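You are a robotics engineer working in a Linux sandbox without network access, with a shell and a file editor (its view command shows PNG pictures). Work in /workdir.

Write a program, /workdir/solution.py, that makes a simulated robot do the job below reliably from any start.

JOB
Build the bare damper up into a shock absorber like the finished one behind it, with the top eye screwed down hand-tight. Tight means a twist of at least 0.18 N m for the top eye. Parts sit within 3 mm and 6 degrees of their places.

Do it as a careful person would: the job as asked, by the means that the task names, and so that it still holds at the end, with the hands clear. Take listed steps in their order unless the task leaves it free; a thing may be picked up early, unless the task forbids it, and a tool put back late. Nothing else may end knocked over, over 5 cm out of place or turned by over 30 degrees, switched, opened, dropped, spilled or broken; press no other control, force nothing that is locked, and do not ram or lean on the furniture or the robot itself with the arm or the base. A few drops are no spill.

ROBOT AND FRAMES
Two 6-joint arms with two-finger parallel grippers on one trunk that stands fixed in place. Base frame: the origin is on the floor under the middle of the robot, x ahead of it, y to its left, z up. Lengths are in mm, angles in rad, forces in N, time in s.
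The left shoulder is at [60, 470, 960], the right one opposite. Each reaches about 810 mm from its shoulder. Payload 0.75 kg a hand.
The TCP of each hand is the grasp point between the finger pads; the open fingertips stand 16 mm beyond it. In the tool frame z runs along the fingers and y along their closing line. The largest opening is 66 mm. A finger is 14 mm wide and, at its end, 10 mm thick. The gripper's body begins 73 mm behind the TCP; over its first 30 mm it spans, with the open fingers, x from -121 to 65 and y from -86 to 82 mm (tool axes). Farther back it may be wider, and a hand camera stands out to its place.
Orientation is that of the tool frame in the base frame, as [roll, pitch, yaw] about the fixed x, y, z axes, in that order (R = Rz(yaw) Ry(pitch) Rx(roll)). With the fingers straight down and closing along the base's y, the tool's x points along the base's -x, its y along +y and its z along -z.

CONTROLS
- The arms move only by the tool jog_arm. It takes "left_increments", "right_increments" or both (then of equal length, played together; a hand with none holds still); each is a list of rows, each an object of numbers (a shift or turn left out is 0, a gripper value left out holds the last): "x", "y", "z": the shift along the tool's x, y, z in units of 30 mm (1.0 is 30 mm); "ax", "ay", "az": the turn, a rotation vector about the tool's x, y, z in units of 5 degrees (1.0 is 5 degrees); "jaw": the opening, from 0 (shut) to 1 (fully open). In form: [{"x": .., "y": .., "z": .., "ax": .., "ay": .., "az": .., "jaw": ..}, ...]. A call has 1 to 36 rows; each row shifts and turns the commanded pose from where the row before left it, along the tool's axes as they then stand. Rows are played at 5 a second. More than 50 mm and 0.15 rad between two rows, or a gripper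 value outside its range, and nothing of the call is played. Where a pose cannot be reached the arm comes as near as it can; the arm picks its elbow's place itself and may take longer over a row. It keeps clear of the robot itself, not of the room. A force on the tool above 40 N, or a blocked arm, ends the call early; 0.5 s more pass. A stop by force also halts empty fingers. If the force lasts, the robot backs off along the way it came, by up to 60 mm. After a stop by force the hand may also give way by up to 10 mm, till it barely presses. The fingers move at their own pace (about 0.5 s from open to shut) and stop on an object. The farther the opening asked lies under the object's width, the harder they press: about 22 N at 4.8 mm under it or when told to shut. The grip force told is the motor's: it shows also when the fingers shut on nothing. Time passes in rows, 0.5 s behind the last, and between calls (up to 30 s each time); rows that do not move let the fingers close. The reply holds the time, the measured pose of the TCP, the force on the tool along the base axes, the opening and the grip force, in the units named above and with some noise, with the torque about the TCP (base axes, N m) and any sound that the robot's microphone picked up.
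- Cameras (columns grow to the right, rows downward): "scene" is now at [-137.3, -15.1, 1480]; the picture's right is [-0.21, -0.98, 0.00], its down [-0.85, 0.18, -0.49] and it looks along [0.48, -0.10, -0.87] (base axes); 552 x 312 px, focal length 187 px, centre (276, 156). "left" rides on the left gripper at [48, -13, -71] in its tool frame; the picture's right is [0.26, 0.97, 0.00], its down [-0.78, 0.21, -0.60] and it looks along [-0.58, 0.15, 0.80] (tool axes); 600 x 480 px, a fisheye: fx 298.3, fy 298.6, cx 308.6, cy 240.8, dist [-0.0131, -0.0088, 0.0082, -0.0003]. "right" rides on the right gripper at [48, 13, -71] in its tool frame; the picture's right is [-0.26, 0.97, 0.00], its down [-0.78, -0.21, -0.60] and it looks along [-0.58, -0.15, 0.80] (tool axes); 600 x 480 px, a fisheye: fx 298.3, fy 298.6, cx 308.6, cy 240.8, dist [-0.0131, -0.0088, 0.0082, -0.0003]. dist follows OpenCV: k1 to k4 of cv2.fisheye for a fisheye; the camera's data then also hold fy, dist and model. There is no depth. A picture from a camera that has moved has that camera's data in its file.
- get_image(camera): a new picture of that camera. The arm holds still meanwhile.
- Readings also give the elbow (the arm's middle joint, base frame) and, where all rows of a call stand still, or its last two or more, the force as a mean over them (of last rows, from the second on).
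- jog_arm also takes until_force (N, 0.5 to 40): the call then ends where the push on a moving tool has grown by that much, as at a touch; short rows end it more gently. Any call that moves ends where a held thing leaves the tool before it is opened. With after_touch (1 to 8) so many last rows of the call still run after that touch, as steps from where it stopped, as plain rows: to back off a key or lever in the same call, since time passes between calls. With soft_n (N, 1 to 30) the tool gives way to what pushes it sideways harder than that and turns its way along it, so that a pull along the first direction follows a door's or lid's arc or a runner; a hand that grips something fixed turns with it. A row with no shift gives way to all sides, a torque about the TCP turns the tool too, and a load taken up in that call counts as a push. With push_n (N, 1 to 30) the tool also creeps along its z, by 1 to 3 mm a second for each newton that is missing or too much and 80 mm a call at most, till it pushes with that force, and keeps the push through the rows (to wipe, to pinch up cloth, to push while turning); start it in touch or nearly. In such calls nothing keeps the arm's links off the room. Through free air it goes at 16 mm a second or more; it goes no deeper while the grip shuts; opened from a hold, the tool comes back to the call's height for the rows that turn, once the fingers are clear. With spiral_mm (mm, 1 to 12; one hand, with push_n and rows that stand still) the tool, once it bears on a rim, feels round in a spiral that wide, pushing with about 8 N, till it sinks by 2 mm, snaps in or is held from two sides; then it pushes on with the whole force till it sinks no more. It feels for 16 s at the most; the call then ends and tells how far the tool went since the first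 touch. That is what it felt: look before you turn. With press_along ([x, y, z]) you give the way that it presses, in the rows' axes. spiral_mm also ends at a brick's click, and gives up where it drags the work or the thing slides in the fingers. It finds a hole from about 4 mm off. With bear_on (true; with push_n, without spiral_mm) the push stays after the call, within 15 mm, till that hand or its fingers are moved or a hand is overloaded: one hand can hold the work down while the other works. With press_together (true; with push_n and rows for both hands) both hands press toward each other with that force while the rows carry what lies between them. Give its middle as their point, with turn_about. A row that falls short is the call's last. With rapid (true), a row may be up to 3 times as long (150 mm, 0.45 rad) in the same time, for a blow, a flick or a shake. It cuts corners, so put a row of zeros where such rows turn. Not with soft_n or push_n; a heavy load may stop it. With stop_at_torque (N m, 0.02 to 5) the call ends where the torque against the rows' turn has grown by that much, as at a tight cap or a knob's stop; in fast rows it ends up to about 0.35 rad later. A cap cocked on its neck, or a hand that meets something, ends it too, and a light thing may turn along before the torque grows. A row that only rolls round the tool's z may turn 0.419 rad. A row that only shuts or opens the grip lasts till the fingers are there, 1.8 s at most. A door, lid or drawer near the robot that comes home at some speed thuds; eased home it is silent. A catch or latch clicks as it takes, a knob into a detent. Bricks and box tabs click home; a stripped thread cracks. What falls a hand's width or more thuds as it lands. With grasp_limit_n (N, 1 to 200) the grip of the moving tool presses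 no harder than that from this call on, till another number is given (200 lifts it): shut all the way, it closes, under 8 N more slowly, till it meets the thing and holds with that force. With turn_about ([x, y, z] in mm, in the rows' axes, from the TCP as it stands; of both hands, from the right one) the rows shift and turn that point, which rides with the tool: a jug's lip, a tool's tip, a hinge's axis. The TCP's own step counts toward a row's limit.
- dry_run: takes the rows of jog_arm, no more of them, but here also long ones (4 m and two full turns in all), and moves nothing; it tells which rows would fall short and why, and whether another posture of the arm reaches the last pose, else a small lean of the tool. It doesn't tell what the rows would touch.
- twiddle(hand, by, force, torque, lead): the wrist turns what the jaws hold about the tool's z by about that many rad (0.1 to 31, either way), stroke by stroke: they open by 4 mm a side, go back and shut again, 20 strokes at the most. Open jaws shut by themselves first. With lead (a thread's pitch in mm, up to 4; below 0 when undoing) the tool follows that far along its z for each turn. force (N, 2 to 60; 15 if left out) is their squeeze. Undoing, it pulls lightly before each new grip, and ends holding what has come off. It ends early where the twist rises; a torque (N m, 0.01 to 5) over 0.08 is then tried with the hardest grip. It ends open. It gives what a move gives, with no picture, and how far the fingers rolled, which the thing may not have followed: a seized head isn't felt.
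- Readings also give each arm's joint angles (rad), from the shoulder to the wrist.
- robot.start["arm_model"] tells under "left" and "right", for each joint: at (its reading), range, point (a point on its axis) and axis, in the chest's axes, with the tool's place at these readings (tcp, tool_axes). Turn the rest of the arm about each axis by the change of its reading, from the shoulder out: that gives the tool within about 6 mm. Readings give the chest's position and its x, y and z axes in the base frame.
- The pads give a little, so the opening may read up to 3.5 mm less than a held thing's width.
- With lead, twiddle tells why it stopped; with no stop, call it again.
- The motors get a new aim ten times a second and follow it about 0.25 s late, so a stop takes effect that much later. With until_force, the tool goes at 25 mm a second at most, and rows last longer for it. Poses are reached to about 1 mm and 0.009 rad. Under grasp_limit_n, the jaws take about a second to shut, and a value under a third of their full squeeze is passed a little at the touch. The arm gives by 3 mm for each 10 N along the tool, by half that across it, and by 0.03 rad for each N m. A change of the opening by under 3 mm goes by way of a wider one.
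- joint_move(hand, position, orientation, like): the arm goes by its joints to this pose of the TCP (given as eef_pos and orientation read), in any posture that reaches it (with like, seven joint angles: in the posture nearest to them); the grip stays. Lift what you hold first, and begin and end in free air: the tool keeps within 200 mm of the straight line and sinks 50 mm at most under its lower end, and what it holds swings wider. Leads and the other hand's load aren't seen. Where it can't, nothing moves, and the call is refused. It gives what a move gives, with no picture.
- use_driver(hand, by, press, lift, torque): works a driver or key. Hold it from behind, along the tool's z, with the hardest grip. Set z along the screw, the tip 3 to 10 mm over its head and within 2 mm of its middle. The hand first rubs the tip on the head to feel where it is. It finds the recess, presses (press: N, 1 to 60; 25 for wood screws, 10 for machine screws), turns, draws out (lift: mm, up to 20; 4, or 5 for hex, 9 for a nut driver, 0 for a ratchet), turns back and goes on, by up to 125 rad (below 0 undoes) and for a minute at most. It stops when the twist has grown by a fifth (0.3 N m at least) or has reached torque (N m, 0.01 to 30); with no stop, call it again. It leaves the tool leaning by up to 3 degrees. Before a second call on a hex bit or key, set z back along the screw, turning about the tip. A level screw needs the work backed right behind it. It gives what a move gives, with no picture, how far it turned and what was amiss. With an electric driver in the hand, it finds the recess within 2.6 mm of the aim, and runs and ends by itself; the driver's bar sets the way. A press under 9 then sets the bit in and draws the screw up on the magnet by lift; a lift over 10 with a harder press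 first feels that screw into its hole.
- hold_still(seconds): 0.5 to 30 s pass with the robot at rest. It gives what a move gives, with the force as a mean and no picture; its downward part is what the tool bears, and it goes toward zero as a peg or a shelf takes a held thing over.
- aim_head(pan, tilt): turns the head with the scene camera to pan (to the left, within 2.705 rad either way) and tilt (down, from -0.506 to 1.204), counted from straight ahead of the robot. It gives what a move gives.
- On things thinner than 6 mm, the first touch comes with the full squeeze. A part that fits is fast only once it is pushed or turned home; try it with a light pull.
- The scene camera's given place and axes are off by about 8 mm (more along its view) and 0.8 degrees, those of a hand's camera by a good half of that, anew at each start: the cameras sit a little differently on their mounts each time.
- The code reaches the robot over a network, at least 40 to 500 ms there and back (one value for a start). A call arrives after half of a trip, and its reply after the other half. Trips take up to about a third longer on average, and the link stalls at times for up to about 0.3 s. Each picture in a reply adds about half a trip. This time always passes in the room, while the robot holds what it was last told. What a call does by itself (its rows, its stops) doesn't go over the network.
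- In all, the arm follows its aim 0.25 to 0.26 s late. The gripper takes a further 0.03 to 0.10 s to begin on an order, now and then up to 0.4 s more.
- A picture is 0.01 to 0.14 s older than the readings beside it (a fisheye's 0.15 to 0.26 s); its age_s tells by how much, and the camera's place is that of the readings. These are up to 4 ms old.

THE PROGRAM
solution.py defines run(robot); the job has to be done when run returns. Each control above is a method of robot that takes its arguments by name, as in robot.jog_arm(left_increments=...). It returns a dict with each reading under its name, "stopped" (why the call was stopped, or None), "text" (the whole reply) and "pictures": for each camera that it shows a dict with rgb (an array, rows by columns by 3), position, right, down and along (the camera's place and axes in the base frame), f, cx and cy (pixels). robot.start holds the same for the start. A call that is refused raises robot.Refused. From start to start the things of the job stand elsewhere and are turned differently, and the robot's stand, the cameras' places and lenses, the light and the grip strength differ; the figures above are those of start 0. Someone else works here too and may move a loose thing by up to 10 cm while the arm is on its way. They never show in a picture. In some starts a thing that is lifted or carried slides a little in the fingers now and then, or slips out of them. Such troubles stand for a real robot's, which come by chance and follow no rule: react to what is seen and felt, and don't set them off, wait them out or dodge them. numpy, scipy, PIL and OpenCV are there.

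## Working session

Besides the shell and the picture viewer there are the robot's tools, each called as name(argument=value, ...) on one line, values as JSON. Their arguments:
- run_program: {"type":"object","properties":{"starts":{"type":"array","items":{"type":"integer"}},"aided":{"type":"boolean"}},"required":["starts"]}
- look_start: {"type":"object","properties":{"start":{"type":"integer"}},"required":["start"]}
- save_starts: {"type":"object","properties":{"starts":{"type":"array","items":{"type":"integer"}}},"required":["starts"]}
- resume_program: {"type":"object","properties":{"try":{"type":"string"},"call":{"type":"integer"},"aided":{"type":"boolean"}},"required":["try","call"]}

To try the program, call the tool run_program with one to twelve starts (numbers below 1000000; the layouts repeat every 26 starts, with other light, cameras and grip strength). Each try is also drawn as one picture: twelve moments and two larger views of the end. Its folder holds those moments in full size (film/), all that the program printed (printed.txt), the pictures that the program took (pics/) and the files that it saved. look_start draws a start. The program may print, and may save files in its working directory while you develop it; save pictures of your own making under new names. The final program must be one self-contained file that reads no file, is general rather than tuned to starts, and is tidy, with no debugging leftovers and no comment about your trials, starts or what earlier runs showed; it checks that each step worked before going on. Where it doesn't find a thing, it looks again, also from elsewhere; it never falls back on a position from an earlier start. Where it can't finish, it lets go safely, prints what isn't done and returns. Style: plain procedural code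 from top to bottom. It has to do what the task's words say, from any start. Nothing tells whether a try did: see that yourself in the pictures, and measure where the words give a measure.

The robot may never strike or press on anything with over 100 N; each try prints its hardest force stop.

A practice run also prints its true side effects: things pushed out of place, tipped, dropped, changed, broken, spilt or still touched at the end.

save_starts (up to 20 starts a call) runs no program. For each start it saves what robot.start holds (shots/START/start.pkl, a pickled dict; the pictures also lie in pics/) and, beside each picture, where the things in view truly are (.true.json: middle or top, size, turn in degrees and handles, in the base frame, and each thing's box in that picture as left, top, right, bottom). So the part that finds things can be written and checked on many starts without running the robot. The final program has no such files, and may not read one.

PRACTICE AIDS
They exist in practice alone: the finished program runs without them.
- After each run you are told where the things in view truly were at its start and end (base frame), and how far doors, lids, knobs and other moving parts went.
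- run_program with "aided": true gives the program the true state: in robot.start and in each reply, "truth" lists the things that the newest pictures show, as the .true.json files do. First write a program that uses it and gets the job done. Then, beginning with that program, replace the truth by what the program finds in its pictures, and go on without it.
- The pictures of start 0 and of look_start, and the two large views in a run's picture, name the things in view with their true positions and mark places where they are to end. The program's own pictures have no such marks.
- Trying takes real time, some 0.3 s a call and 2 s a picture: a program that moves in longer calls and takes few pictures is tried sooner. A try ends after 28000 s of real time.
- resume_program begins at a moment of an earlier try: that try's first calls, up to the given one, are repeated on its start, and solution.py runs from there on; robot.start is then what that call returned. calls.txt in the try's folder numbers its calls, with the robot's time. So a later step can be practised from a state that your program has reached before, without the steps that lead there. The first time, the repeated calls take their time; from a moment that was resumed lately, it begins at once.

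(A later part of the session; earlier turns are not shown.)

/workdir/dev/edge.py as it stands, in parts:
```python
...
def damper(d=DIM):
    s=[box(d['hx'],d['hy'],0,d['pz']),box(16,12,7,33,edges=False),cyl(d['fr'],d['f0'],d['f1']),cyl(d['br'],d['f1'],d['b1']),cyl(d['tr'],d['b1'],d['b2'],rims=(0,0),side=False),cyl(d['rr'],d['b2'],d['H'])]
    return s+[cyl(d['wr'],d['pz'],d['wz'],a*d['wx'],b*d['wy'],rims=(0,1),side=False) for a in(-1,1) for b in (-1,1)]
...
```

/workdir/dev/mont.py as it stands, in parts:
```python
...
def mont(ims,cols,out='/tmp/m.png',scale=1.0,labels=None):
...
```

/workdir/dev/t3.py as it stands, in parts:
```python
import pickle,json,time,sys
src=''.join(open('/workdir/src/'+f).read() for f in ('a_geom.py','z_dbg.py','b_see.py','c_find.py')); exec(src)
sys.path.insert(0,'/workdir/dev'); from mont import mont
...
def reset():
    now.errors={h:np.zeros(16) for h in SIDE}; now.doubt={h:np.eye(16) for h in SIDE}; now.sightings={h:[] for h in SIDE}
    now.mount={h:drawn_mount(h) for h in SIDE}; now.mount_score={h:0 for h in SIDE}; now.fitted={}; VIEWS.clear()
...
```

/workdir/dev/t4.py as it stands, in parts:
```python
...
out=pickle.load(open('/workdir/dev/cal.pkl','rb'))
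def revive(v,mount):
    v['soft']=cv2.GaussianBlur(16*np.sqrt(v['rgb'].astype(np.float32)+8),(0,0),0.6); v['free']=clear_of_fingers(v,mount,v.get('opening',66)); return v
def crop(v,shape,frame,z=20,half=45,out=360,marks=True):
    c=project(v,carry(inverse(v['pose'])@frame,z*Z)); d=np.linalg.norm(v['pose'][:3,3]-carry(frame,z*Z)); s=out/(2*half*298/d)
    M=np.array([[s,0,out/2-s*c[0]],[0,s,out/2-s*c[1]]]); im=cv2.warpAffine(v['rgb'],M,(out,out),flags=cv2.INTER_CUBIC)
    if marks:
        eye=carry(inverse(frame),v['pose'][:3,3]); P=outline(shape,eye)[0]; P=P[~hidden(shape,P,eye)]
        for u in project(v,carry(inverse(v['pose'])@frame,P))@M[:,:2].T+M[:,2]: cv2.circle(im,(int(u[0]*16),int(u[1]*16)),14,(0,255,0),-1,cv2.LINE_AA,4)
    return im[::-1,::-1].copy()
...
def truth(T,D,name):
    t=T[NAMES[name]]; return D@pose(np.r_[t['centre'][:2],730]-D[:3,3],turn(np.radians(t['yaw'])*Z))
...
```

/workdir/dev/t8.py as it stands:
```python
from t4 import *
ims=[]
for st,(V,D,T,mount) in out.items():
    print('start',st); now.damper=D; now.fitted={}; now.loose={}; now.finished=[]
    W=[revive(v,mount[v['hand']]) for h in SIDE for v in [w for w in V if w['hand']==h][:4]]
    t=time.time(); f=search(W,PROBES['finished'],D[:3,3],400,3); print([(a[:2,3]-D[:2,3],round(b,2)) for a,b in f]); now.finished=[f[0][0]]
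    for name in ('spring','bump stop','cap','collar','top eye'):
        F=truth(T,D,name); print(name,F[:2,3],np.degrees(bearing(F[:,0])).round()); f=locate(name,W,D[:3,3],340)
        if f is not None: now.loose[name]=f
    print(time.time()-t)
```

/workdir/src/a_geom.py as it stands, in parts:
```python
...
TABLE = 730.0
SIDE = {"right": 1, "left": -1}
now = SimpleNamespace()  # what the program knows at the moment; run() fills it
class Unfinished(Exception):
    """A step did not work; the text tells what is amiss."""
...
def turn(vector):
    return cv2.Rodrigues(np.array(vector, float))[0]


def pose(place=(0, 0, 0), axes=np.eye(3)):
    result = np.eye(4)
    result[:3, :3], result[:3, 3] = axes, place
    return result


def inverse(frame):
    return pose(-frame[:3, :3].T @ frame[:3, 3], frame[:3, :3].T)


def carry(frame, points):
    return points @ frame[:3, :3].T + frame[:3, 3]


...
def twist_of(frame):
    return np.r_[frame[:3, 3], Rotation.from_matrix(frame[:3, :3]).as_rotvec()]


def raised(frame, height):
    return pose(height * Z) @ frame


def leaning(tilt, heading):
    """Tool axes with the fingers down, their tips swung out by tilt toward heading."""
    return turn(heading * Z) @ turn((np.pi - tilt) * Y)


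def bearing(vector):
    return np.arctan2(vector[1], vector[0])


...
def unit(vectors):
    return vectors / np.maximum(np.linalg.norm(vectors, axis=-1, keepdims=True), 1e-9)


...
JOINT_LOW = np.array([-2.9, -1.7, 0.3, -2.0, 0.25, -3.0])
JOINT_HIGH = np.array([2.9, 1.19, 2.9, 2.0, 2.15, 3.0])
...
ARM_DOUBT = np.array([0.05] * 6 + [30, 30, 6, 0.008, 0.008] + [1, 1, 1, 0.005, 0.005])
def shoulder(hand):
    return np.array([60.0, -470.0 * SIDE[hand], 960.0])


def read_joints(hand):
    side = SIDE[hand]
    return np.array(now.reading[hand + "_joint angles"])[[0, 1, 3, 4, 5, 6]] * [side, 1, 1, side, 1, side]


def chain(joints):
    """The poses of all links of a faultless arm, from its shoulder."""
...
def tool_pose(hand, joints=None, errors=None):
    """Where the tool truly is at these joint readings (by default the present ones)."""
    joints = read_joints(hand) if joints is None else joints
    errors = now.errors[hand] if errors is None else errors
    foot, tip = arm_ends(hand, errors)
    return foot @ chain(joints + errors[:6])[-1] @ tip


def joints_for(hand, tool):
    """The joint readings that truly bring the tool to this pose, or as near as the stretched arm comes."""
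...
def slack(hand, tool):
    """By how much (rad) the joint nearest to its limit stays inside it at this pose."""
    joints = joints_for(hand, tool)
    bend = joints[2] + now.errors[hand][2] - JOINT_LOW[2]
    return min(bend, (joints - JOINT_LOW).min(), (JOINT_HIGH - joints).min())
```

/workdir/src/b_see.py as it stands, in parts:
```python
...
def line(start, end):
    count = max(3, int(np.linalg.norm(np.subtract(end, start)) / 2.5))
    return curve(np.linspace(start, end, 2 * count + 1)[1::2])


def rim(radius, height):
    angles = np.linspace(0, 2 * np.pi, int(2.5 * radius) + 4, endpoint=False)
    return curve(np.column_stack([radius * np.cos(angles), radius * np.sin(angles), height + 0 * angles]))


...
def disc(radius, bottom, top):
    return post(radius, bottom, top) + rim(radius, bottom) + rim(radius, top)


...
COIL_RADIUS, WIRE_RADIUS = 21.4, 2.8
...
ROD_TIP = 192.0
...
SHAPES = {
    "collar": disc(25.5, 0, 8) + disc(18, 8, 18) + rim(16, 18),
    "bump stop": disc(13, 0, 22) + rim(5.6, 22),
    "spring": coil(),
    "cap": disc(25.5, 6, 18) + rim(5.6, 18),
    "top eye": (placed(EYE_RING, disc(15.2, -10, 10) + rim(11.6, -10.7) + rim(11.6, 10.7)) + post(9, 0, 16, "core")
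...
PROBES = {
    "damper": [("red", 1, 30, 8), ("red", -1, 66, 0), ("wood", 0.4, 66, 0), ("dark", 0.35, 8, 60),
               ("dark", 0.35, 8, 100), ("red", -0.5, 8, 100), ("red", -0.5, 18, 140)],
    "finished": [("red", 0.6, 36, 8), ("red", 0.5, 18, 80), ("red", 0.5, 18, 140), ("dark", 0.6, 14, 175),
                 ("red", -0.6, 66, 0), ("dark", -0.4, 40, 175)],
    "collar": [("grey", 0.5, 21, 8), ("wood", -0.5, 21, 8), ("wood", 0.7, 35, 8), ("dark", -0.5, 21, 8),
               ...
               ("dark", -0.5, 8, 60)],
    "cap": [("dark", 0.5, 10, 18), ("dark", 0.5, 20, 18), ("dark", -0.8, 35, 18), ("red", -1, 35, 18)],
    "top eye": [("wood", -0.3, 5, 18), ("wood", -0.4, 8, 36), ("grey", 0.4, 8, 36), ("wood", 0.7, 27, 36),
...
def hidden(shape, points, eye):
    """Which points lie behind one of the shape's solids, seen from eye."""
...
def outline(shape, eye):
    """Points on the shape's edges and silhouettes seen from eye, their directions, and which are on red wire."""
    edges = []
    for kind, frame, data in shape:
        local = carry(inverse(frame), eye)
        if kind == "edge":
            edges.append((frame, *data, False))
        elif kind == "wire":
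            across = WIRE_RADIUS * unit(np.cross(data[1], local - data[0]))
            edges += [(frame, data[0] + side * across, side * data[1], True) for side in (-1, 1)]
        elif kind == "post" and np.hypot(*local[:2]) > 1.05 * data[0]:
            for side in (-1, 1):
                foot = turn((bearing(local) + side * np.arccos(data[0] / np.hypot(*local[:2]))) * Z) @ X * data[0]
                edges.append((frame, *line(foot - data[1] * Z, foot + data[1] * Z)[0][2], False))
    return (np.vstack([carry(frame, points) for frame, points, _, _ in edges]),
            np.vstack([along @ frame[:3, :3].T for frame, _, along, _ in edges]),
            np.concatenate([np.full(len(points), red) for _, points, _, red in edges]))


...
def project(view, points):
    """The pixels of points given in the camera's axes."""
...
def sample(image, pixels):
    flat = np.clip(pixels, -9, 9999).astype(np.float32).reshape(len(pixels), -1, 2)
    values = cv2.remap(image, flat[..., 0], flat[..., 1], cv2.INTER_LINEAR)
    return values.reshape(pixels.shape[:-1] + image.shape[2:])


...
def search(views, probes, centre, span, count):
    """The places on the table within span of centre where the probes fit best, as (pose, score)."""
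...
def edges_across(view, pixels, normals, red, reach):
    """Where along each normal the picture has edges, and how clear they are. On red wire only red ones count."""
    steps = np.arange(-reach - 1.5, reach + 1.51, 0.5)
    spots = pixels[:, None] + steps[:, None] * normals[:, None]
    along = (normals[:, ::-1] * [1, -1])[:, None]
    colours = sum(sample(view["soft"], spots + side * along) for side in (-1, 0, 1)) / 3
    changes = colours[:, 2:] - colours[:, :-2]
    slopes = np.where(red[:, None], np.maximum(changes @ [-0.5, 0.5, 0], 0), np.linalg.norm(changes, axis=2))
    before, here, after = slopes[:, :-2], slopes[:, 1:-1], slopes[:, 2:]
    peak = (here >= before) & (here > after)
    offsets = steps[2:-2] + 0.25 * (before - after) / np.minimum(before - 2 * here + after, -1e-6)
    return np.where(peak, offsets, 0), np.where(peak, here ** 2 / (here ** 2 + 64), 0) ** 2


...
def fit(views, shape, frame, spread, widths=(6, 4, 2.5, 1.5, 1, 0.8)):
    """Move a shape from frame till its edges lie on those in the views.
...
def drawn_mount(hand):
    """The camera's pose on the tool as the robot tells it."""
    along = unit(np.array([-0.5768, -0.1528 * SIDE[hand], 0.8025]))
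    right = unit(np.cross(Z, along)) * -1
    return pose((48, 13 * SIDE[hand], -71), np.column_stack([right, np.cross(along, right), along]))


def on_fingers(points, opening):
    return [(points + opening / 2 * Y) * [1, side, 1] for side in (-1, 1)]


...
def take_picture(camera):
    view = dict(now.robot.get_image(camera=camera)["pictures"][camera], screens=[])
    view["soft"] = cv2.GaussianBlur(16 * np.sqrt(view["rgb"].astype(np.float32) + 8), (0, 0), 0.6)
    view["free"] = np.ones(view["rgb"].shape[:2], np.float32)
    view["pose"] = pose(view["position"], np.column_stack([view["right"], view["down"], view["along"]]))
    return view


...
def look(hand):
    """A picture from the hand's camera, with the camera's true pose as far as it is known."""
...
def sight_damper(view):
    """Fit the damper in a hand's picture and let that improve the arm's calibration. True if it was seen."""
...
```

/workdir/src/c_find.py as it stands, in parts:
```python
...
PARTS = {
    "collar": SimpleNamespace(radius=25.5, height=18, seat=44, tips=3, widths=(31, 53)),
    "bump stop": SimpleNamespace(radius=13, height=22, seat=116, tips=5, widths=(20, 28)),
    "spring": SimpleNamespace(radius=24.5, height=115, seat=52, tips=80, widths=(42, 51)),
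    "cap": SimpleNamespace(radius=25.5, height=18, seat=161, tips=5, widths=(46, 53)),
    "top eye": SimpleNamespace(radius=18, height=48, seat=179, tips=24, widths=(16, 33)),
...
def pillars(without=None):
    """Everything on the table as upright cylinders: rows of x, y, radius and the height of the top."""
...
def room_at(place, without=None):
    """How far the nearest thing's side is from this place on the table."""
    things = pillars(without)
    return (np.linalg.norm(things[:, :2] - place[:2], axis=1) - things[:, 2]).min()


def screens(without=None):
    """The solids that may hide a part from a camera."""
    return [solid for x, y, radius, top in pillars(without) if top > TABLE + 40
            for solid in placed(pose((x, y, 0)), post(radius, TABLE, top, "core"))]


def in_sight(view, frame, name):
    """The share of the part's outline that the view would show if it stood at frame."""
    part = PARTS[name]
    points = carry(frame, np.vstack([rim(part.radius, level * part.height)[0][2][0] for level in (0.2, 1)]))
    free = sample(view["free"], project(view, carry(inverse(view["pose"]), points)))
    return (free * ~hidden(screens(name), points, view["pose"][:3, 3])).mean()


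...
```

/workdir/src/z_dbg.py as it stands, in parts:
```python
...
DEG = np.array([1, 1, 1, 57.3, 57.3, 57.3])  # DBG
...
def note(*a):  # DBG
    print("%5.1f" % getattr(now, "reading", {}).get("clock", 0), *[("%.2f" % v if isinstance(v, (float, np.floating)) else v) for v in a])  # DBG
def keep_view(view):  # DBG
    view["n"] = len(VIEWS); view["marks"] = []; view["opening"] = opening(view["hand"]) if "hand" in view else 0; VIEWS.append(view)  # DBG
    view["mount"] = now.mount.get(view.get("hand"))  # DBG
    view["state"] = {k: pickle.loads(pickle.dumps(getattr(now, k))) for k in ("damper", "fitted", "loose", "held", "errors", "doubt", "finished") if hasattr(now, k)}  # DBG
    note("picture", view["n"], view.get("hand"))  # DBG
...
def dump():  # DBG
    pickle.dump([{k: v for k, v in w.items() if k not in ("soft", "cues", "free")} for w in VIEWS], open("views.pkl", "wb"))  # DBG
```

```bash
cd /workdir/src; python3 - <<'E'
s=open('b_see.py').read()
s=s.replace("changes @ [-0.5, 0.5, 0]","changes @ [0.5, -0.5, 0]")
s=s.replace('''    "cap": [("dark", 0.5, 10, 18), ("dark", 0.5, 20, 18), ("dark", -0.8, 35, 18), ("red", -1, 35, 18)],''','''    "cap": [("grey", 0.5, 11, 18), ("grey", 0.5, 21, 18), ("dark", 0.2, 16, 18), ("grey", -0.5, 35, 18),
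            ("wood", 0.3, 37, 18), ("red", -1, 35, 18)],''')
open('b_see.py','w').write(s)
E
cd ../dev; cat >> t8.py <<'E'
    for name in PARTS:
        if name in now.loose:
            f=now.loose[name]; v=max(W,key=lambda v:in_sight(v,f,name)/np.linalg.norm(v['pose'][:3,3]-f[:3,3])); h=PARTS[name].height
            ims.append(crop(v,SHAPES[name],f,h/2,max(36,h*.6),280))
mont(ims,5)
E
python3 t8.py
```

```text
start 1
[(array([ 216., -147.]), np.float32(1.47)), (array([ 243., -162.]), np.float32(1.19)), (array([129., 144.]), np.float32(0.73))]
spring [531.94  97.03] 46.0
  0.0   candidate spring [527.77 102.22 729.91] 45.61 1.30 0.14
  0.0   candidate spring [556.06 110.2  731.31] 79.11 0.84 0.11
bump stop [525.04 -44.93] 157.0
  0.0   candidate bump stop [526.72 -44.77 728.95] 0.70 0.81 0.81
cap [ 401.39 -145.14] -100.0
  0.0   candidate cap [ 401.63 -145.31  729.69] -1.35 1.26 0.81
collar [307.04 112.47] 62.0
  0.0   candidate collar [306.58 113.55 728.33] 2.10 1.15 0.66
top eye [ 308.52 -125.54] -118.0
  0.0   candidate top eye [ 307.9  -126.51  730.26] 61.26 1.01 0.71
11.299155473709106
start 5
[(array([ 225., -138.]), np.float32(1.4)), (array([ 255., -147.]), np.float32(1.05)), (array([  93., -150.]), np.float32(0.78))]
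spring [ 427.61 -103.57] -145.0
  0.0   candidate spring [ 433.26 -115.18  730.01] 48.62 1.23 0.12
  0.0   candidate spring [ 410.15 -100.54  729.98] -126.16 0.91 0.10
bump stop [453.02  79.46] 127.0
  0.0   candidate bump stop [454.88  79.04 729.66] -0.57 0.76 0.81
cap [293.35 -43.38] -30.0
  0.0   candidate cap [293.3  -43.34 727.52] 0.01 1.28 0.81
collar [367.69 225.48] 178.0
  0.0   candidate collar [370.25 227.16 727.8 ] -0.35 1.06 0.77
top eye [484.87 194.69] -81.0
  0.0   candidate top eye [488.33 195.62 729.93] 97.64 1.00 0.68
8.816375255584717
start 8
[(array([ 243., -135.]), np.float32(1.44)), (array([ 213., -132.]), np.float32(1.01)), (array([ 270., -150.]), np.float32(0.93))]
spring [426.31 100.91] -52.0
  0.0   candidate spring [431.45 111.41 730.85] -19.20 1.27 0.09
  0.0   candidate spring [420.45  97.13 728.8 ] 145.87 0.90 0.07
bump stop [352.85  72.55] 3.0
  0.0   candidate bump stop [353.54  73.79 731.16] -0.52 0.98 0.77
cap [ 294.35 -176.31] -132.0
  0.0   candidate cap [ 294.   -175.99  728.65] 1.61 1.27 0.73
collar [422.78 -77.61] 148.0
  0.0   candidate collar [424.51 -77.6  727.23] 0.30 1.04 0.69
top eye [342.11 136.03] -21.0
  0.0   candidate top eye [341.42 138.22 730.87] -16.93 0.95 0.57
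9.142807245254517
start 20
[(array([ 231., -153.]), np.float32(1.42)), (array([ 207., -135.]), np.float32(1.04)), (array([ 255., -171.]), np.float32(0.91))]
spring [ 487.03 -144.56] -162.0
  0.0   candidate spring [ 481.69 -145.14  729.03] -136.85 1.25 0.20
  0.0   candidate spring [ 501.58 -153.92  730.87] -2.87 0.94 0.17
bump stop [238.14 -92.92] -59.0
  0.0   candidate bump stop [236.91 -92.4  729.91] -1.88 0.96 0.83
cap [537.4   48.35] 113.0
  0.0   candidate cap [539.03  50.68 732.25] -0.15 1.33 0.83
collar [256.26   0.69] 7.0
  0.0   candidate collar [255.93   2.3  726.55] 4.00 1.19 0.73
top eye [366.97  31.2 ] -106.0
  0.0   candidate top eye [367.5   33.24 729.83] 74.29 1.06 0.78
6.985147953033447
```

View /tmp/m.png

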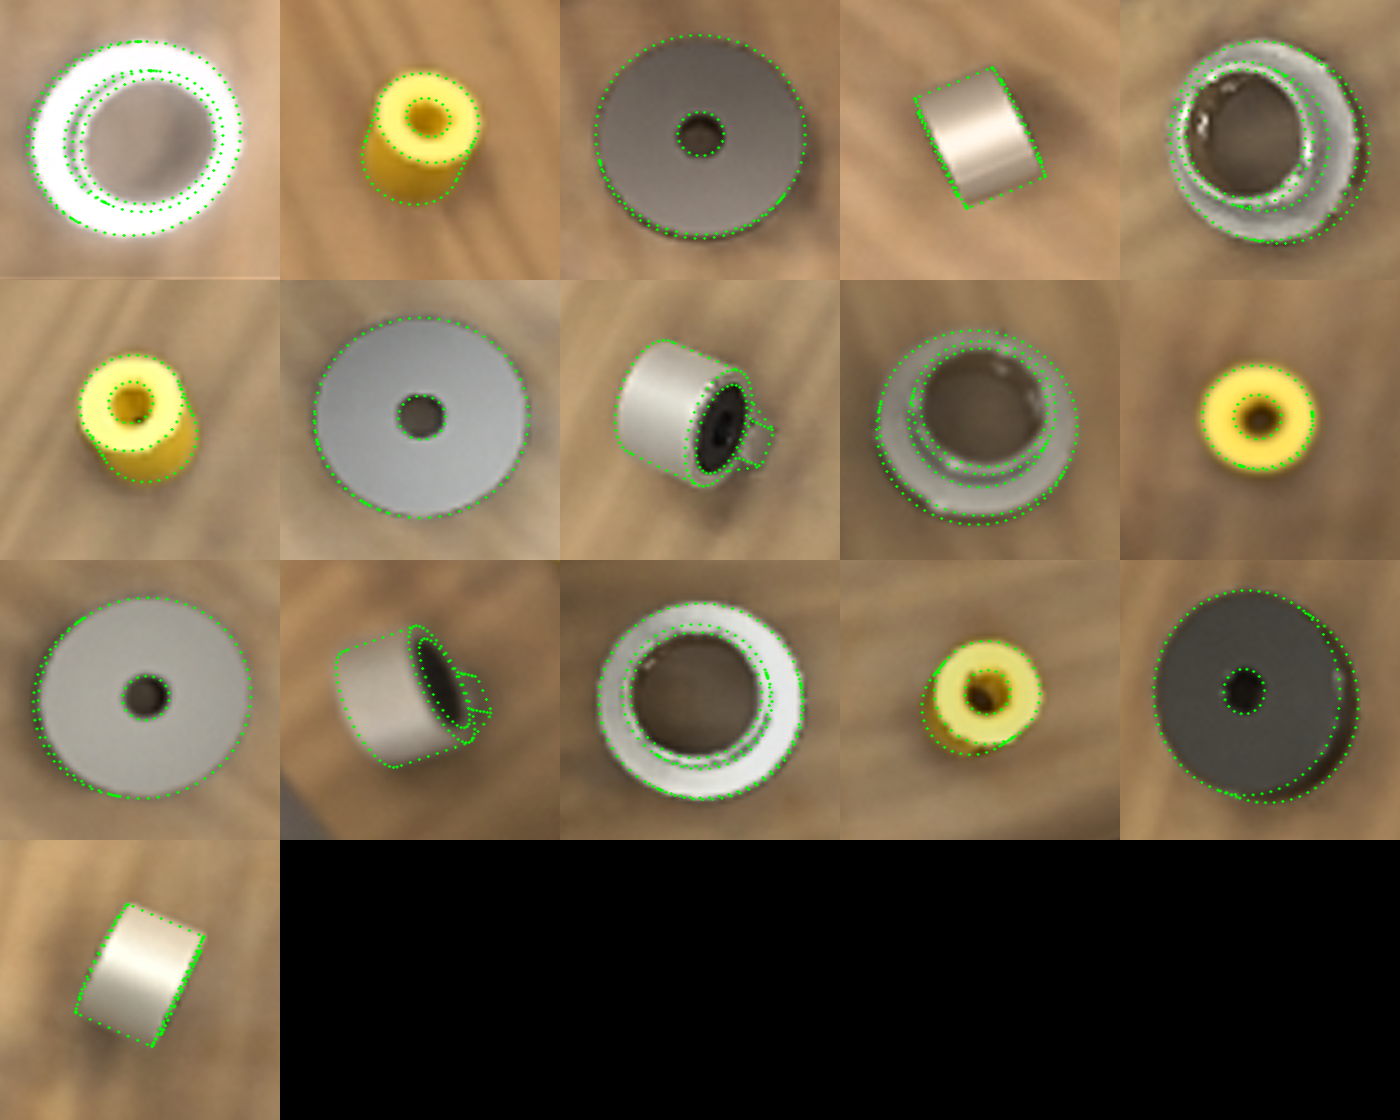

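```bash
cd /workdir/src; python3 - <<'E'
s=open('b_see.py').read()
s=s.replace("changes @ [0.5, -0.5, 0]","changes @ [-0.7, 0.7, 0]")
old=s[s.index('            across = WIRE_RADIUS'):s.index('        elif kind == "post" and')]
new='''            for along in (data[1], -data[1]):
                across = WIRE_RADIUS * unit(np.cross(along, local - data[0]))
                cosines = unit(data[0] + 1.6 * across - local) @ unit(data[0] - local).T
                bare = ((1 - cosines ** 2) * ((data[0] - local) ** 2).sum(1)).min(1) > WIRE_RADIUS ** 2
                edges.append((frame, (data[0] + across)[bare], along[bare], True))
'''
s=s.replace(old,new)
open('b_see.py','w').write(s)
E
cd ../dev; python3 t8.py | grep -A2 ^spring | grep spring; cat > t9.py <<'E'
from t4 import *
name=sys.argv[1]
mk={'collar':lambda p:disc(p[0],p[5],p[1])+disc(p[2],p[1],p[3])+rim(p[4],p[3]),'cap':lambda p:disc(p[0],p[1],18)+rim(p[2],18),'bump stop':lambda p:disc(p[0],0,p[1])+rim(p[2],p[1])}[name]
x=np.array({'collar':[25,8,18,18,15.5,0.],'cap':[25.5,6,5.6],'bump stop':[13,22,5.6]}[name]); st=np.full(len(x),.4)
sets=[]
for s_,(V,D,T,mount) in out.items():
    F=truth(T,D,name); now.damper=D; now.fitted={}; now.loose={}; now.finished=[]
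    W=[v for v in V if in_sight(revive(v,mount[v['hand']]),F,name)>.95]
    W=sorted(W,key=lambda v:np.linalg.norm(v['pose'][:3,3]-F[:3,3]))[:10:2]
    sets+=[(v,F) for v in W]
S=np.diag([1,1,.1,1e-3,1e-3,.001])
def total(p): sh=mk(p); return np.mean([fit([v],sh,F,S,(2,1.2,.6))[1] for v,F in sets])
best=total(x)
for rnd in range(4):
    for k in range(len(x)):
        for sg in (1,-1):
            while True:
                y=x.copy(); y[k]+=sg*st[k]; s=total(y)
                if s>best: x,best=y,s
                else: break
    if rnd%2: st/=2
print(name,best,x)
E
for n in collar cap "bump stop"; do python3 t9.py "$n"; done
```

```text
spring [531.94  97.03] 46.0
  0.0   candidate spring [533.1   97.95 731.23] 42.86 1.30 0.68
spring [ 427.61 -103.57] -145.0
  0.0   candidate spring [ 427.79 -104.6   727.88] -151.99 1.23 0.69
spring [426.31 100.91] -52.0
  0.0   candidate spring [426.82 102.43 732.85] -43.58 1.27 0.58
spring [ 487.03 -144.56] -162.0
  0.0   candidate spring [ 488.92 -145.69  729.6 ] -159.44 1.25 0.59
collar 0.7019454947739254 [25.4  7.4 18.2 18.  15.5  0. ]
cap 0.7820841759687688 [25.5  6.6  5.2]
bump stop 0.8061440647542779 [13.  20.6  5. ]
```

```bash
cd /workdir/src; python3 - <<'E'
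s=open('b_see.py').read()
s=s.replace('disc(25.5, 0, 8) + disc(18, 8, 18) + rim(16, 18)','disc(25.4, 0, 7.5) + disc(18.2, 7.5, 18) + rim(15.5, 18)')
s=s.replace('disc(13, 0, 22) + rim(5.6, 22)','disc(13, 0, 21.3) + rim(5.1, 21.3)')
s=s.replace('disc(25.5, 6, 18) + rim(5.6, 18)','disc(25.5, 6.4, 18) + rim(5.3, 18)')
open('b_see.py','w').write(s)
E
cat > d_move.py <<'E'
# ---------------------------------------------------------------- keeping the hand clear

def box_points(xs, ys, zs):
    ticks = [np.linspace(low, high, int(abs(high - low) / 13) + 2) for low, high in (xs, ys, zs)]
    return np.stack(np.meshgrid(*ticks), -1).reshape(-1, 3)


FINGER_BULK = np.vstack([box_points((-7, 8), (0, 10), (0, 16)), box_points((-14, 14), (0, 18), (-22, -10)),
                         box_points((-26, 30), (3, 30), (-73, -35))])
HAND_BULK = np.vstack([box_points((-24, 32), (-86, 86), (-103, -73)), box_points((-121, -24), (-25, 25), (-135, -88)),
                       box_points((-40, -24), (-25, 25), (-88, -78)), box_points((-38, 30), (-36, 36), (-230, -103))])
CAMERA_BULK = box_points((28, 66), (-1, 27), (-90, -60))
DECK_EDGE, DECK_TOP = 190, 840  # the robot's own deck


def bulk(hand, gap):
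    return np.vstack([*on_fingers(FINGER_BULK, gap), HAND_BULK, CAMERA_BULK * [1, SIDE[hand], 1]])


def clearance(points, things):
    """The least distance of these points from the cylinders and from the robot's deck."""
    aside = np.linalg.norm(points[:, None, :2] - things[:, :2], axis=2) - things[:, 2]
    above = points[:, 2:] - things[:, 3]
    return min(np.maximum(aside, above).min(), np.maximum(points[:, 0] - DECK_EDGE, points[:, 2] - DECK_TOP).min())


def within_reach(hand, tool):
    """The pose, drawn in toward the shoulder as far as the arm needs."""
    inward = unit((shoulder(hand) - tool[:3, 3]) * [1, 1, 0])
    for distance in range(0, 400, 5):
        joints = joints_for(hand, pose(distance * inward) @ tool)
        if joints[1] < JOINT_HIGH[1] and min(joints[2], joints[2] + now.errors[hand][2]) > JOINT_LOW[2]:
            break
    return pose(distance * inward) @ tool


# ---------------------------------------------------------------- moving

def opening(hand):
    return now.reading[hand + "_gripper_width"]


def row(twist=np.zeros(6)):
    values = np.r_[twist[:3] / 30, np.degrees(twist[3:]) / 5]
    return dict(zip(("x", "y", "z", "ax", "ay", "az"), map(float, values)))


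def jog(hand, rows, **options):
    """Play rows. True if they all ran; if not, the robot's command starts anew from where the arm is."""
    for first in range(0, len(rows), 36):
        now.reading = now.robot.jog_arm(**{hand + "_increments": rows[first:first + 36]}, **options)
        ran = not now.reading["stopped"] and not any("out of reach" in key for key in now.reading)
        if not ran or "push_n" in options or "soft_n" in options:
            now.command[hand] = read_joints(hand)
            note("  jog", hand, options, now.reading["stopped"], extras(now.reading))  # DBG
        if not ran:
            return False
    return True


def follow(hand, postures, pace, gap=None, **options):
    """Command the arm through these joint postures, by at most pace mm a row."""
    frames = [chain(now.command[hand])[-1]]
    for start, end in zip([now.command[hand], *postures], postures):
        length = np.linalg.norm(chain(end)[-1][:3, 3] - chain(start)[-1][:3, 3])
        swing = np.abs(end - start)[:5].sum() + abs(end[5] - start[5])
        count = int(max(length / pace, swing / 0.14)) + 1
        frames += [chain(joints)[-1] for joints in np.linspace(start, end, count + 1)[1:]]
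    rows = [row(twist_of(inverse(start) @ end)) for start, end in zip(frames, frames[1:])] + [row()]
    if gap is not None:
        rows[0]["jaw"] = min(gap / 66, 1.0)
    now.command[hand] = postures[-1]
    return jog(hand, rows, **options)


def straight(hand, start, end):
    """Joint postures along the straight way between two poses."""
    swing = twist_of(inverse(start) @ end)[3:]
    count = int(np.linalg.norm(end[:3, 3] - start[:3, 3]) / 20) + 1
    return [joints_for(hand, within_reach(hand, pose(start[:3, 3] + share * (end[:3, 3] - start[:3, 3]),
                                                     start[:3, :3] @ turn(share * swing))))
            for share in np.linspace(0, 1, count + 1)[1:]]


def glide(hand, target, pace=5, **options):
    """Go straight to a pose nearby, keeping the lead that the command has over the sticky joints."""
    lead = now.command[hand] - read_joints(hand)
    ran = follow(hand, [joints + lead for joints in straight(hand, tool_pose(hand), target)], pace, **options)
    note("  glide", hand, np.r_[tool_pose(hand)[:3, 3] - target[:3, 3], twist_of(tool_pose(hand) @ inverse(target))[3:]] * DEG, now.reading[hand + "_contact_force"])  # DBG
    return ran


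def route(hand, goal):
    """Joint postures that lead up, across over everything, and down to goal."""
    start, things, points = tool_pose(hand), pillars(), bulk(hand, 66)[::2]
    if now.held:
        part = PARTS[now.held.name]
        points = np.vstack([points, carry(now.held.pose, rim(part.radius, 0)[0][2][0])])
    best = (-np.inf, None)
    for level in range(int(TABLE) + 70, 1150, 25):
        rise = straight(hand, start, raised(start, max(level - start[2, 3], 0)))
        summit = raised(goal, max(level - goal[2, 3], 20))
        fall = straight(hand, summit, summit) + straight(hand, summit, goal)
        room = min(clearance(carry(tool_pose(hand, joints), points), things)
                   for joints in np.linspace(rise[-1], fall[0], 16))
        if room > best[0]:
            best = (room, rise + fall)
        if room > 30:
            break
    note("  route", hand, level, best[0])  # DBG
    return best[1]


def travel(hand, goal, gap=None):
    """Bring the hand to goal from above, with the other hand parked."""
    for other in SIDE:
        if other != hand:
            park(other)
    now.parked[hand] = False
    if not any(follow(hand, route(hand, goal), 25 if now.held else 35, gap) for _ in range(3)):
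        raise Unfinished(f"the {hand} arm is blocked on its way")


def park(hand):
    """Put the open hand high up in front of its own shoulder."""
    if not now.parked[hand]:
        rest = pose(shoulder(hand) + [270, 40 * SIDE[hand], 140], leaning(0, 0))
        now.parked[hand] = any(follow(hand, route(hand, rest), 40, 66) for _ in range(3))


def set_fingers(hand, gap):
    jog(hand, [dict(row(), jaw=min(gap / 66, 1.0)), row()])


def viewpoint(hand, target, slant, distance, swing=0.0):
    """A free pose from which the hand's camera sees target, looking down at slant from the vertical."""
    heading = bearing(target - shoulder(hand))
    options = []
    for extra in (0, 0.4, -0.4, 0.8, -0.8, 1.3, -1.3):
        for lift in (0, 40, 80, 140):
            for tilt in (slant - 0.3, slant - 0.5, 0):
                eye = target - distance * leaning(slant, heading + swing + extra)[:, 2] + lift * Z
                axes = leaning(tilt, heading + swing + extra)
                tool = within_reach(hand, pose(eye - axes @ now.mount[hand][:3, 3], axes))
                room = clearance(carry(tool, bulk(hand, 66)), pillars())
                blind = hidden(screens(), target[None] + [[0, 0, 0]], eye).any() and room_at(target) > 0
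                trouble = 20 * max(0.05 - slack(hand, tool), 0) + max(35 - room, 0) / 5 + blind
                options.append((trouble + abs(extra) / 2 + lift / 150 + abs(slant - 0.3 - tilt), tool))
                if options[-1][0] < 0.01:
                    return tool
    return min(options, key=lambda option: option[0])[1]


# ---------------------------------------------------------------- choosing a grip

TILTS = np.radians([0, 12, 22, 32, 40])
ROD_ROOM = 64  # how far the rod may reach up between the fingers, past the TCP


def holding_pose(name, place, tilt, heading):
    """The tool pose that holds a part which stands at place."""
    axes = leaning(tilt, heading)
    pad, lowest = axes @ [4 * np.sin(tilt), 0, 9], axes @ [8, 0, 15.7]
    return pose(place - [pad[0], pad[1], lowest[2]] + PARTS[name].tips * Z, axes)


def grip_gap(name):
    """How wide the fingers open around a part."""
    return min(PARTS[name].widths[1] + 20, 66)


def awkwardness(hand, tool, rise, gap, things):
    """How bad a pose is that the hand comes down to from rise above it; infinite where it cannot."""
    leeway = min(slack(hand, tool), slack(hand, raised(tool, rise)))
    if leeway < 0:
        return np.inf
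    room = clearance(carry(tool, bulk(hand, gap)), things)
    if room < 3:
        return np.inf
    joints = joints_for(hand, tool)
    return (max(22 - room, 0) / 7) ** 2 + 8 * max(0.3 - leeway, 0) + 0.5 * abs(joints[3]) + 0.15 * abs(joints[5])


def least_awkward(hand, tools, rise, gap, things):
    return min(((awkwardness(hand, tool, rise, gap, things), tool) for tool in tools), key=lambda pair: pair[0])


def pick_pose(hand, name, frame, tilt):
    """The best way for this hand to take a part at frame with this tilt, as (awkwardness, tool pose)."""
    if name == "top eye":
        headings = bearing(frame[:, 0]) + np.array([0, np.pi])
    else:
        headings = np.radians(np.arange(0, 360, 12))
    tools = [holding_pose(name, frame[:3, 3], tilt, heading) for heading in headings]
    return least_awkward(hand, tools, 45, grip_gap(name), pillars(name))


def hover_pose(hand, name, tilt):
    """The best way for this hand to hold a part over the rod with this tilt, as (awkwardness, tool pose)."""
    if name == "top eye" and tilt > 0:
        return np.inf, None
    place = now.damper[:3, 3] + (ROD_TIP + 14) * Z
    outward = bearing(place - shoulder(hand))
    tools = [holding_pose(name, place, tilt, outward + swing) for swing in (0, 0.4, -0.4, 0.8, -0.8, 1.3, -1.3)]
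    drop = ROD_TIP + 14 - max(PARTS[name].seat, ROD_TIP - 90 - PARTS[name].tips)
    cost, tool = least_awkward(hand, [raised(tool, -drop) for tool in tools], drop, grip_gap(name),
                               pillars(name)[4 + len(now.fitted):])
    return cost, raised(tool, drop)


def direct_plans(name, frame):
    """Ways to take a part from frame and put it on with the same hand: (cost, hand, tilt, tool), best first."""
    plans = []
    for hand in SIDE:
        for tilt in TILTS:
            putting = hover_pose(hand, name, tilt)[0]
            if putting < np.inf:
                taking, tool = pick_pose(hand, name, frame, tilt)
                plans.append((taking + putting + 2 * tilt + 0.3 * now.parked[hand], hand, tilt, tool))
    return sorted(plans, key=lambda plan: plan[0])


E
cat >> z_dbg.py <<'E'
def extras(r):  # DBG
    return {k: v for k, v in r.items() if not any(w in k for w in ("eef_pos", "orientation", "left_", "right_", "chest", "head pan", "text", "pictures", "clock", "stopped", "truth", "joints allow", "taken"))}  # DBG
E
cd ../dev; sed -i "s/'c_find.py'))/'c_find.py','d_move.py'))/" t3.py; cat > t10.py <<'E'
from t3 import *
NAMES={'collar':'spring collar','bump stop':'yellow bump stop','spring':'red shock spring','cap':'black spring cap','top eye':'top eye'}
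DAM={0:(380,95),1:(380,-50),2:(330,50),3:(330,-150),4:(380,-100),5:(330,50),6:(430,-50),7:(330,-100),8:(330,-50),9:(380,-150),10:(380,0),11:(380,100),12:(430,-150),13:(430,50),14:(330,-50),15:(330,-100),16:(330,-200),17:(330,-100),18:(330,50),19:(380,100),20:(330,-100),21:(430,-100),22:(330,-150),23:(330,-150),24:(380,-100),25:(380,-100)}
def setup(st):
    reset(); now.parked={h:True for h in SIDE}; now.held=None
    now.damper=pose([*DAM[st],730],turn((np.pi/4 if st==0 else 0)*Z)); now.finished=[now.damper@pose((220,-140,0))]
    T={t['name']:t for t in json.load(open(f'/workdir/shots/{st}/pics/000_scene.true.json'))['things']}
    now.loose={n:pose([*T[k]['centre'][:2],730],turn(np.radians(T[k]['yaw'])*Z)) for n,k in NAMES.items()}
if __name__=='__main__':
  t=time.time()
  for st in range(26):
    setup(st); s=[]
    for n in PARTS:
        p=direct_plans(n,now.loose[n]); 
        s.append('%s %s%2d c%4.1f r%3d'%(n[:3],p[0][1][0],np.degrees(p[0][2])+.1,p[0][0],clearance(carry(p[0][3],bulk(p[0][1],grip_gap(n))),pillars(n))) if p else n+' NOHOVER')
        del now.loose[n]; now.fitted[n]=pose(PARTS[n].seat*Z)
    print('%2d'%st,' | '.join(s))
  print(time.time()-t)
E
python3 t10.py
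```

```text
 0 col r32 c 2.5 r 23 | bum l12 c 1.3 r 20 | spr l 0 c 0.4 r 21 | cap l12 c 1.9 r 15 | top l 0 c 0.4 r 41
 1 col l22 c 1.6 r 23 | bum r22 c 2.0 r 23 | spr l22 c 1.1 r 97 | cap r 0 c 1.7 r 14 | top r 0 c inf r  8
 2 col l12 c 5.3 r  7 | bum l12 c 2.3 r 24 | spr l 0 c 0.3 r 47 | cap r12 c 0.7 r 31 | top l 0 c 0.3 r 29
 3 col l32 c 3.0 r 28 | bum r 0 c inf r-10 | spr r 0 c 0.3 r 25 | cap r12 c 2.8 r 13 | top r 0 c 2.4 r 65
 4 col r32 c 2.9 r 25 | bum r 0 c 1.0 r 17 | spr r 0 c 0.3 r 30 | cap r 0 c 1.1 r 16 | top r 0 c 0.9 r 21
 5 col l 0 c 0.3 r 57 | bum l12 c 0.8 r 25 | spr r22 c 1.2 r 30 | cap r12 c 1.7 r 15 | top l 0 c 0.4 r 92
 6 col l22 c 3.3 r 14 | bum r22 c 3.2 r 17 | spr l32 c 1.8 r 27 | cap r 0 c 0.3 r 45 | top r 0 c inf r-24
 7 col r12 c 1.2 r 18 | bum r22 c 2.2 r 34 | spr r 0 c 0.3 r 46 | cap r 0 c 0.9 r 66 | top r 0 c inf r 22
 8 col r 0 c 0.7 r 18 | bum r22 c 2.4 r 16 | spr l22 c 1.1 r 53 | cap r 0 c 0.4 r 25 | top r 0 c inf r 71
 9 col r 0 c 0.6 r 21 | bum r 0 c 0.6 r 27 | spr r 0 c 0.5 r 22 | cap r 0 c 0.3 r 30 | top r 0 c inf r 16
10 col l22 c 3.1 r 18 | bum r 0 c 4.3 r 12 | spr l12 c 0.7 r 25 | cap r 0 c 4.3 r 18 | top eye NOHOVER
11 col l12 c 0.7 r 26 | bum l 0 c 0.6 r 20 | spr l22 c 1.7 r 66 | cap l12 c 3.2 r 14 | top l 0 c inf r -3
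12 col r22 c 1.1 r 22 | bum r 0 c 0.3 r 35 | spr r40 c 3.8 r 56 | cap r 0 c 0.8 r 94 | top r 0 c inf r-17
13 col l 0 c 0.4 r 24 | bum l22 c 1.6 r 21 | spr l12 c 0.7 r 35 | cap l 0 c 0.3 r 25 | top l 0 c inf r 36
14 col r12 c 4.2 r 11 | bum r 0 c inf r -8 | spr l22 c 1.1 r 70 | cap l12 c 0.8 r 26 | top r 0 c 0.5 r 20
15 col r 0 c 1.0 r 38 | bum r 0 c inf r -8 | spr r22 c 1.1 r 51 | cap r 0 c 0.9 r 18 | top r 0 c 1.9 r 13
16 col r 0 c 0.5 r 26 | bum r22 c 2.6 r 16 | spr r 0 c 0.3 r 98 | cap r 0 c 0.4 r 20 | top r 0 c inf r 83
17 col r 0 c inf r -9 | bum r12 c 1.0 r 19 | spr r12 c 0.7 r 28 | cap r 0 c 0.4 r 20 | top r 0 c inf r -4
18 col r32 c 2.4 r 21 | bum r12 c 1.2 r 20 | spr l 0 c 0.7 r 21 | cap r22 c 1.6 r 22 | top l 0 c 0.5 r 56
19 col l 0 c 0.8 r 18 | bum r32 c 2.4 r 22 | spr l 0 c 0.3 r 30 | cap r32 c 2.0 r 60 | top l 0 c 7.3 r  4
20 col l22 c 1.7 r 19 | bum r12 c 6.1 r  6 | spr r 0 c 0.4 r 28 | cap l22 c 2.0 r 48 | top r 0 c 2.1 r 44
21 col r22 c 1.1 r 25 | bum r 0 c 0.5 r 20 | spr r32 c 1.9 r 26 | cap r 0 c 0.3 r 38 | top r 0 c inf r  2
22 col r12 c 1.8 r 16 | bum r22 c 1.7 r 21 | spr r12 c 0.7 r 66 | cap r 0 c 1.0 r 49 | top r 0 c inf r113
23 col r 0 c 0.9 r 18 | bum r 0 c 0.9 r 16 | spr r 0 c 0.3 r 56 | cap r 0 c 0.7 r 20 | top r 0 c inf r-12
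24 col r 0 c 1.4 r 23 | bum r12 c 7.4 r  4 | spr r 0 c 0.4 r 38 | cap r 0 c 0.3 r 73 | top r 0 c 1.8 r 47
25 col r 0 c 0.3 r 38 | bum r 0 c 0.4 r 20 | spr l40 c 2.8 r 67 | cap r 0 c 0.7 r 20 | top r 0 c inf r 30
35.12456750869751
```

```bash
cd /workdir/src; cat > e_start.py <<'E'
# ---------------------------------------------------------------- looking over the table

def begin(robot):
    now.robot, now.reading = robot, robot.start
    now.command = {hand: read_joints(hand) for hand in SIDE}
    now.parked = {hand: False for hand in SIDE}
    now.errors = {hand: np.zeros(len(ARM_DOUBT)) for hand in SIDE}
    now.doubt = {hand: np.eye(len(ARM_DOUBT)) for hand in SIDE}
    now.mount = {hand: drawn_mount(hand) for hand in SIDE}
    now.mount_score = {hand: 0.0 for hand in SIDE}
    now.sightings = {hand: [] for hand in SIDE}
    now.damper, now.held, now.finished = None, None, []
    now.loose, now.fitted = {}, {}


def find_damper():
    """Find the damper and the finished shock roughly, with the head camera."""
    for hand in SIDE:
        now.parked[hand] = follow(hand, straight(hand, tool_pose(hand), rest_pose(hand)), 40, 66)
    for pan, tilt in ((0, 0.9), (0.3, 1.0), (-0.3, 0.8)):
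        now.reading = now.robot.aim_head(pan=pan, tilt=tilt)
        view = take_picture("scene")
        keep_view(view)  # DBG
        damper, score = search([view], PROBES["damper"], np.array([420, 0]), 330, 1)[0]
        note("scene damper", damper[:3, 3], score)  # DBG
        if score > 1.2:
            now.damper = damper
            find_finished([view])
            return
    raise Unfinished("the damper is not to be seen")


def find_finished(views):
    for frame, score in search(views, PROBES["finished"], now.damper[:3, 3], 420, 4):
        note("finished", frame[:3, 3], score)  # DBG
        if score > 0.9 and np.linalg.norm(frame[:3, 3] - now.damper[:3, 3]) > 100:
            now.finished = [frame @ pose(axes=now.damper[:3, :3])]
            return


def measure_arm(hand):
    """Look at the damper from several sides, which calibrates the arm. Gives the views."""
    views = []
    for slant, distance, swing in ((0.4, 410, 0), (0.66, 340, 0.7), (0.66, 340, -0.7), (0.7, 270, 0),
                                   (0.3, 440, 0.3), (0.55, 330, -0.3), (0.5, 300, 0.4)):
        travel(hand, viewpoint(hand, now.damper[:3, 3] + 60 * Z, slant, distance, swing), 66)
        view = look(hand)
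        if sight_damper(view):
            views.append(view)
        if len(views) == 4:
            return views
    raise Unfinished(f"the {hand} camera does not find the damper")


E
python3 - <<'E'
s=open('d_move.py').read()
s=s.replace('''def park(hand):
    """Put the open hand high up in front of its own shoulder."""
    if not now.parked[hand]:
        rest = pose(shoulder(hand) + [270, 40 * SIDE[hand], 140], leaning(0, 0))
        now.parked[hand] = any(follow(hand, route(hand, rest), 40, 66) for _ in range(3))
''','''def rest_pose(hand):
    """High up in front of the hand's own shoulder."""
    return pose(shoulder(hand) + [270, 40 * SIDE[hand], 140], leaning(0, 0))


def park(hand):
    if not now.parked[hand]:
        now.parked[hand] = any(follow(hand, route(hand, rest_pose(hand)), 40, 66) for _ in range(3))
''')
open('d_move.py','w').write(s)
E
cat > p_grip.py <<'E'
def run(robot):
    begin(robot)
    try:
        find_damper()
        views = measure_arm("left") + measure_arm("right")
        find_finished(views)
        spot = np.array([400., -60, 1030])
        travel("right", pose(spot, leaning(0, np.pi / 2)))
        for tilt, back, dz in ((0.9, 170, 110),):
            a = -np.pi / 2 + .35
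            eye = pose(spot + dz * Z - back * turn(a * Z) @ X, leaning(tilt, a))
            eye = pose([300, 190, 1130], leaning(0.95, -1.1))
            follow("left", straight("left", tool_pose("left"), eye), 30)
            for gap in (66, 20):
                for heading in ((-1.1 + np.pi, -1.1 + np.pi / 2, -1.1) if gap == 66 else (-1.1, -1.1 + np.pi / 2, -1.1 + np.pi)):
                    follow("right", [joints_for("right", pose(spot, leaning(0, heading)))], 30, gap)
                    set_fingers("right", gap)
                    v = look("left"); v["other"] = tool_pose("right"); v["gap"] = opening("right")
        for h in (0.0, 0.8, 1.57):
            for z in (750, 765):
                out = []
                for x in (300, 280, 260, 240, 220):
                    T = chain(joints_for("right", pose([x, -100, z], leaning(0, h))))[-1]
                    r = robot.dry_run(right_increments=[row(twist_of(inverse(chain(now.command["right"])[-1]) @ T))])
                    out.append((x, r.get("right hand would fall short")))
                print(h, z, out)
    finally:
        dump()
E
cat > mk.sh <<'E'
#!/bin/bash
# mk.sh last.py : build the practice version of solution.py
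cd /workdir/src; cat a_geom.py z_dbg.py b_see.py c_find.py d_move.py e_start.py "$@" > ../solution.py
E
chmod +x mk.sh; ./mk.sh p_grip.py
```

```text
(no output)
```

run_program(starts=[1], aided=true)

```text
start 1: the program ran to its end; ended at 131 s after 72 calls; force stops 0; side effects: none; picture: runs/009_start1/film.png
truly, at the start (base frame, mm): spring collar middle [306.0, 112.0, 739.0], turned 62.0 degrees; yellow bump stop middle [525.0, -44.0, 741.0], turned 157.0 degrees; red shock spring middle [531.0, 98.0, 787.0], turned 46.0 degrees; black spring cap middle [402.0, -145.0, 739.0], turned -100.0 degrees; top eye middle [309.0, -126.0, 754.0], turned -118.0 degrees
truly, at the end (base frame, mm): spring collar middle [306.0, 112.0, 739.0], turned 62.0 degrees; yellow bump stop middle [525.0, -44.0, 741.0], turned 157.0 degrees; red shock spring middle [531.0, 98.0, 787.0], turned 46.0 degrees; black spring cap middle [402.0, -145.0, 739.0], turned -100.0 degrees; top eye middle [309.0, -126.0, 754.0], turned -118.0 degrees; silver gear shaft middle [420.0, -415.0, 777.0], turned 90.0 degrees
 18.7 picture 0 None
 18.7 scene damper [372. -60. 730.] 1.75
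 18.7 finished [ 594. -204.  730.] 1.46
 18.7   route left 800 183.06
 28.1 mount left 0.86 [ 46.08 -10.9  -77.47]
 28.1 picture 1 left
 28.1 damper left 0.75 [33.11  1.51 -1.71 -0.09 -2.31  5.95]
 28.1   route left 800 108.03
 36.1 picture 2 left
 36.1 damper left 0.78 [-9.07 -2.8   2.68 -2.69  0.28 -0.63]
 36.1   route left 800 81.99
 43.6 picture 3 left
 43.6 damper left 0.80 [ 0.44 -1.79  0.78 -0.07 -0.07 -0.03]
 43.6   route left 800 84.65
 49.6 picture 4 left
 49.6 damper left 0.78 [-0.05 -1.43  1.89 -0.23  0.05 -0.12]
 49.6   route left 800 84.26
 55.4   route right 800 178.77
 59.9 mount right 0.84 [ 43.27  14.46 -75.47]
 59.9 picture 5 right
 59.9 damper right 0.78 [-11.44  21.3    2.65   2.05   2.6   -5.29]
 59.9   route right 800 105.14
 66.3 picture 6 right
 66.3 damper right 0.77 [ 8.99 -0.22  0.65  0.88 -1.73 -1.07]
 66.3   route right 800 91.61
 74.0 picture 7 right
 74.0 damper right 0.80 [ 1.87  0.95  0.67 -0.35 -0.26 -0.18]
 74.0   route right 800 88.87
 79.9 picture 8 right
 79.9 damper right 0.79 [ 0.24  0.28  0.67  0.12 -0.03 -0.01]
 79.9 finished [ 609. -183.  730.] 1.49
 79.9   route right 800 48.55
101.9 picture 9 left
106.7 picture 10 left
111.4 picture 11 left
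114.2 picture 12 left
119.0 picture 13 left
123.8 picture 14 left
0.0 750 [(300, None), (280, None), (260, None), (240, None), (220, None)]
0.0 765 [(300, None), (280, None), (260, None), (240, None), (220, None)]
0.8 750 [(300, None), (280, None), (260, None), (240, None), (220, "row 1 (row 1: the arm would meet the robot's body; short by 6.0 mm and 0.017 rad; no clear posture reaches the last pose from here; it does with the tool turned by [-0.157, 0.209, 0.017] rad about the base axes)")]
0.8 765 [(300, None), (280, None), (260, None), (240, None), (220, None)]
1.57 750 [(300, None), (280, None), (260, None), (240, "row 1 (row 1: the arm would meet the robot's body; short by 7.0 mm and 0.017 rad; no clear posture reaches the last pose from here; it does with the tool turned by [-0.157, 0.209, 0.017] rad about the base axes)"), (220, "row 1 (row 1: the arm would meet the robot's body; short by 15.0 mm and 0.017 rad; no clear posture reaches the last pose from here; it does with the tool turned by [-0.157, 0.209, 0.017] rad about the base axes)")]
1.57 765 [(300, None), (280, None), (260, None), (240, None), (220, None)]
```

```bash
cd /workdir/dev; cat > t11.py <<'E'
from t4 import *
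V=pickle.load(open('/workdir/runs/009_start1/views.pkl','rb')); ims=[]
for v in V[9:15]:
    T=v['other']; e=carry(inverse(T),v['pose'][:3,3]); print(e,v['gap'])
    ax=0 if abs(e[0])<abs(e[1]) else 1
    s=np.arange(-150,150,.6); z=np.arange(-190,30,.6); A,Zz=np.meshgrid(s,z); P=np.zeros(A.shape+(3,)); P[...,ax]=A; P[...,2]=Zz
    im=sample(v['rgb'],project(v,carry(inverse(v['pose'])@T,P))); im=(255*(im/255.)**.55).astype(np.uint8)
    for g in range(-140,150,20):
        cv2.line(im,(int((g+150)/.6),0),(int((g+150)/.6),400),(0,255,0) if g else (255,0,0),1) if g%40==0 else None
        if g%40==0: cv2.putText(im,str(g),(int((g+150)/.6)+2,360),0,.4,(255,255,0))
    for g in range(-180,30,20): cv2.line(im,(0,int((g+190)/.6)),(500,int((g+190)/.6)),(0,160,255),1) if g%40==0 else None; cv2.putText(im,str(g),(2,int((g+190)/.6)),0,.4,(255,255,0))
    cv2.putText(im,'xy'[ax]+' eye '+str(e.round()),(60,14),0,.5,(255,255,0)); ims.append(im)
mont(ims,3)
E
python3 t11.py
```

```text
[-359.08  -11.66 -118.14] 66.0
[ -13.29  359.74 -107.48] 66.0
[ 358.55   15.22 -113.42] 66.0
[ 358.83   14.86 -111.57] 19.9
[  -9.48  359.52 -115.89] 19.9
[-359.42  -11.61 -112.94] 19.9
```

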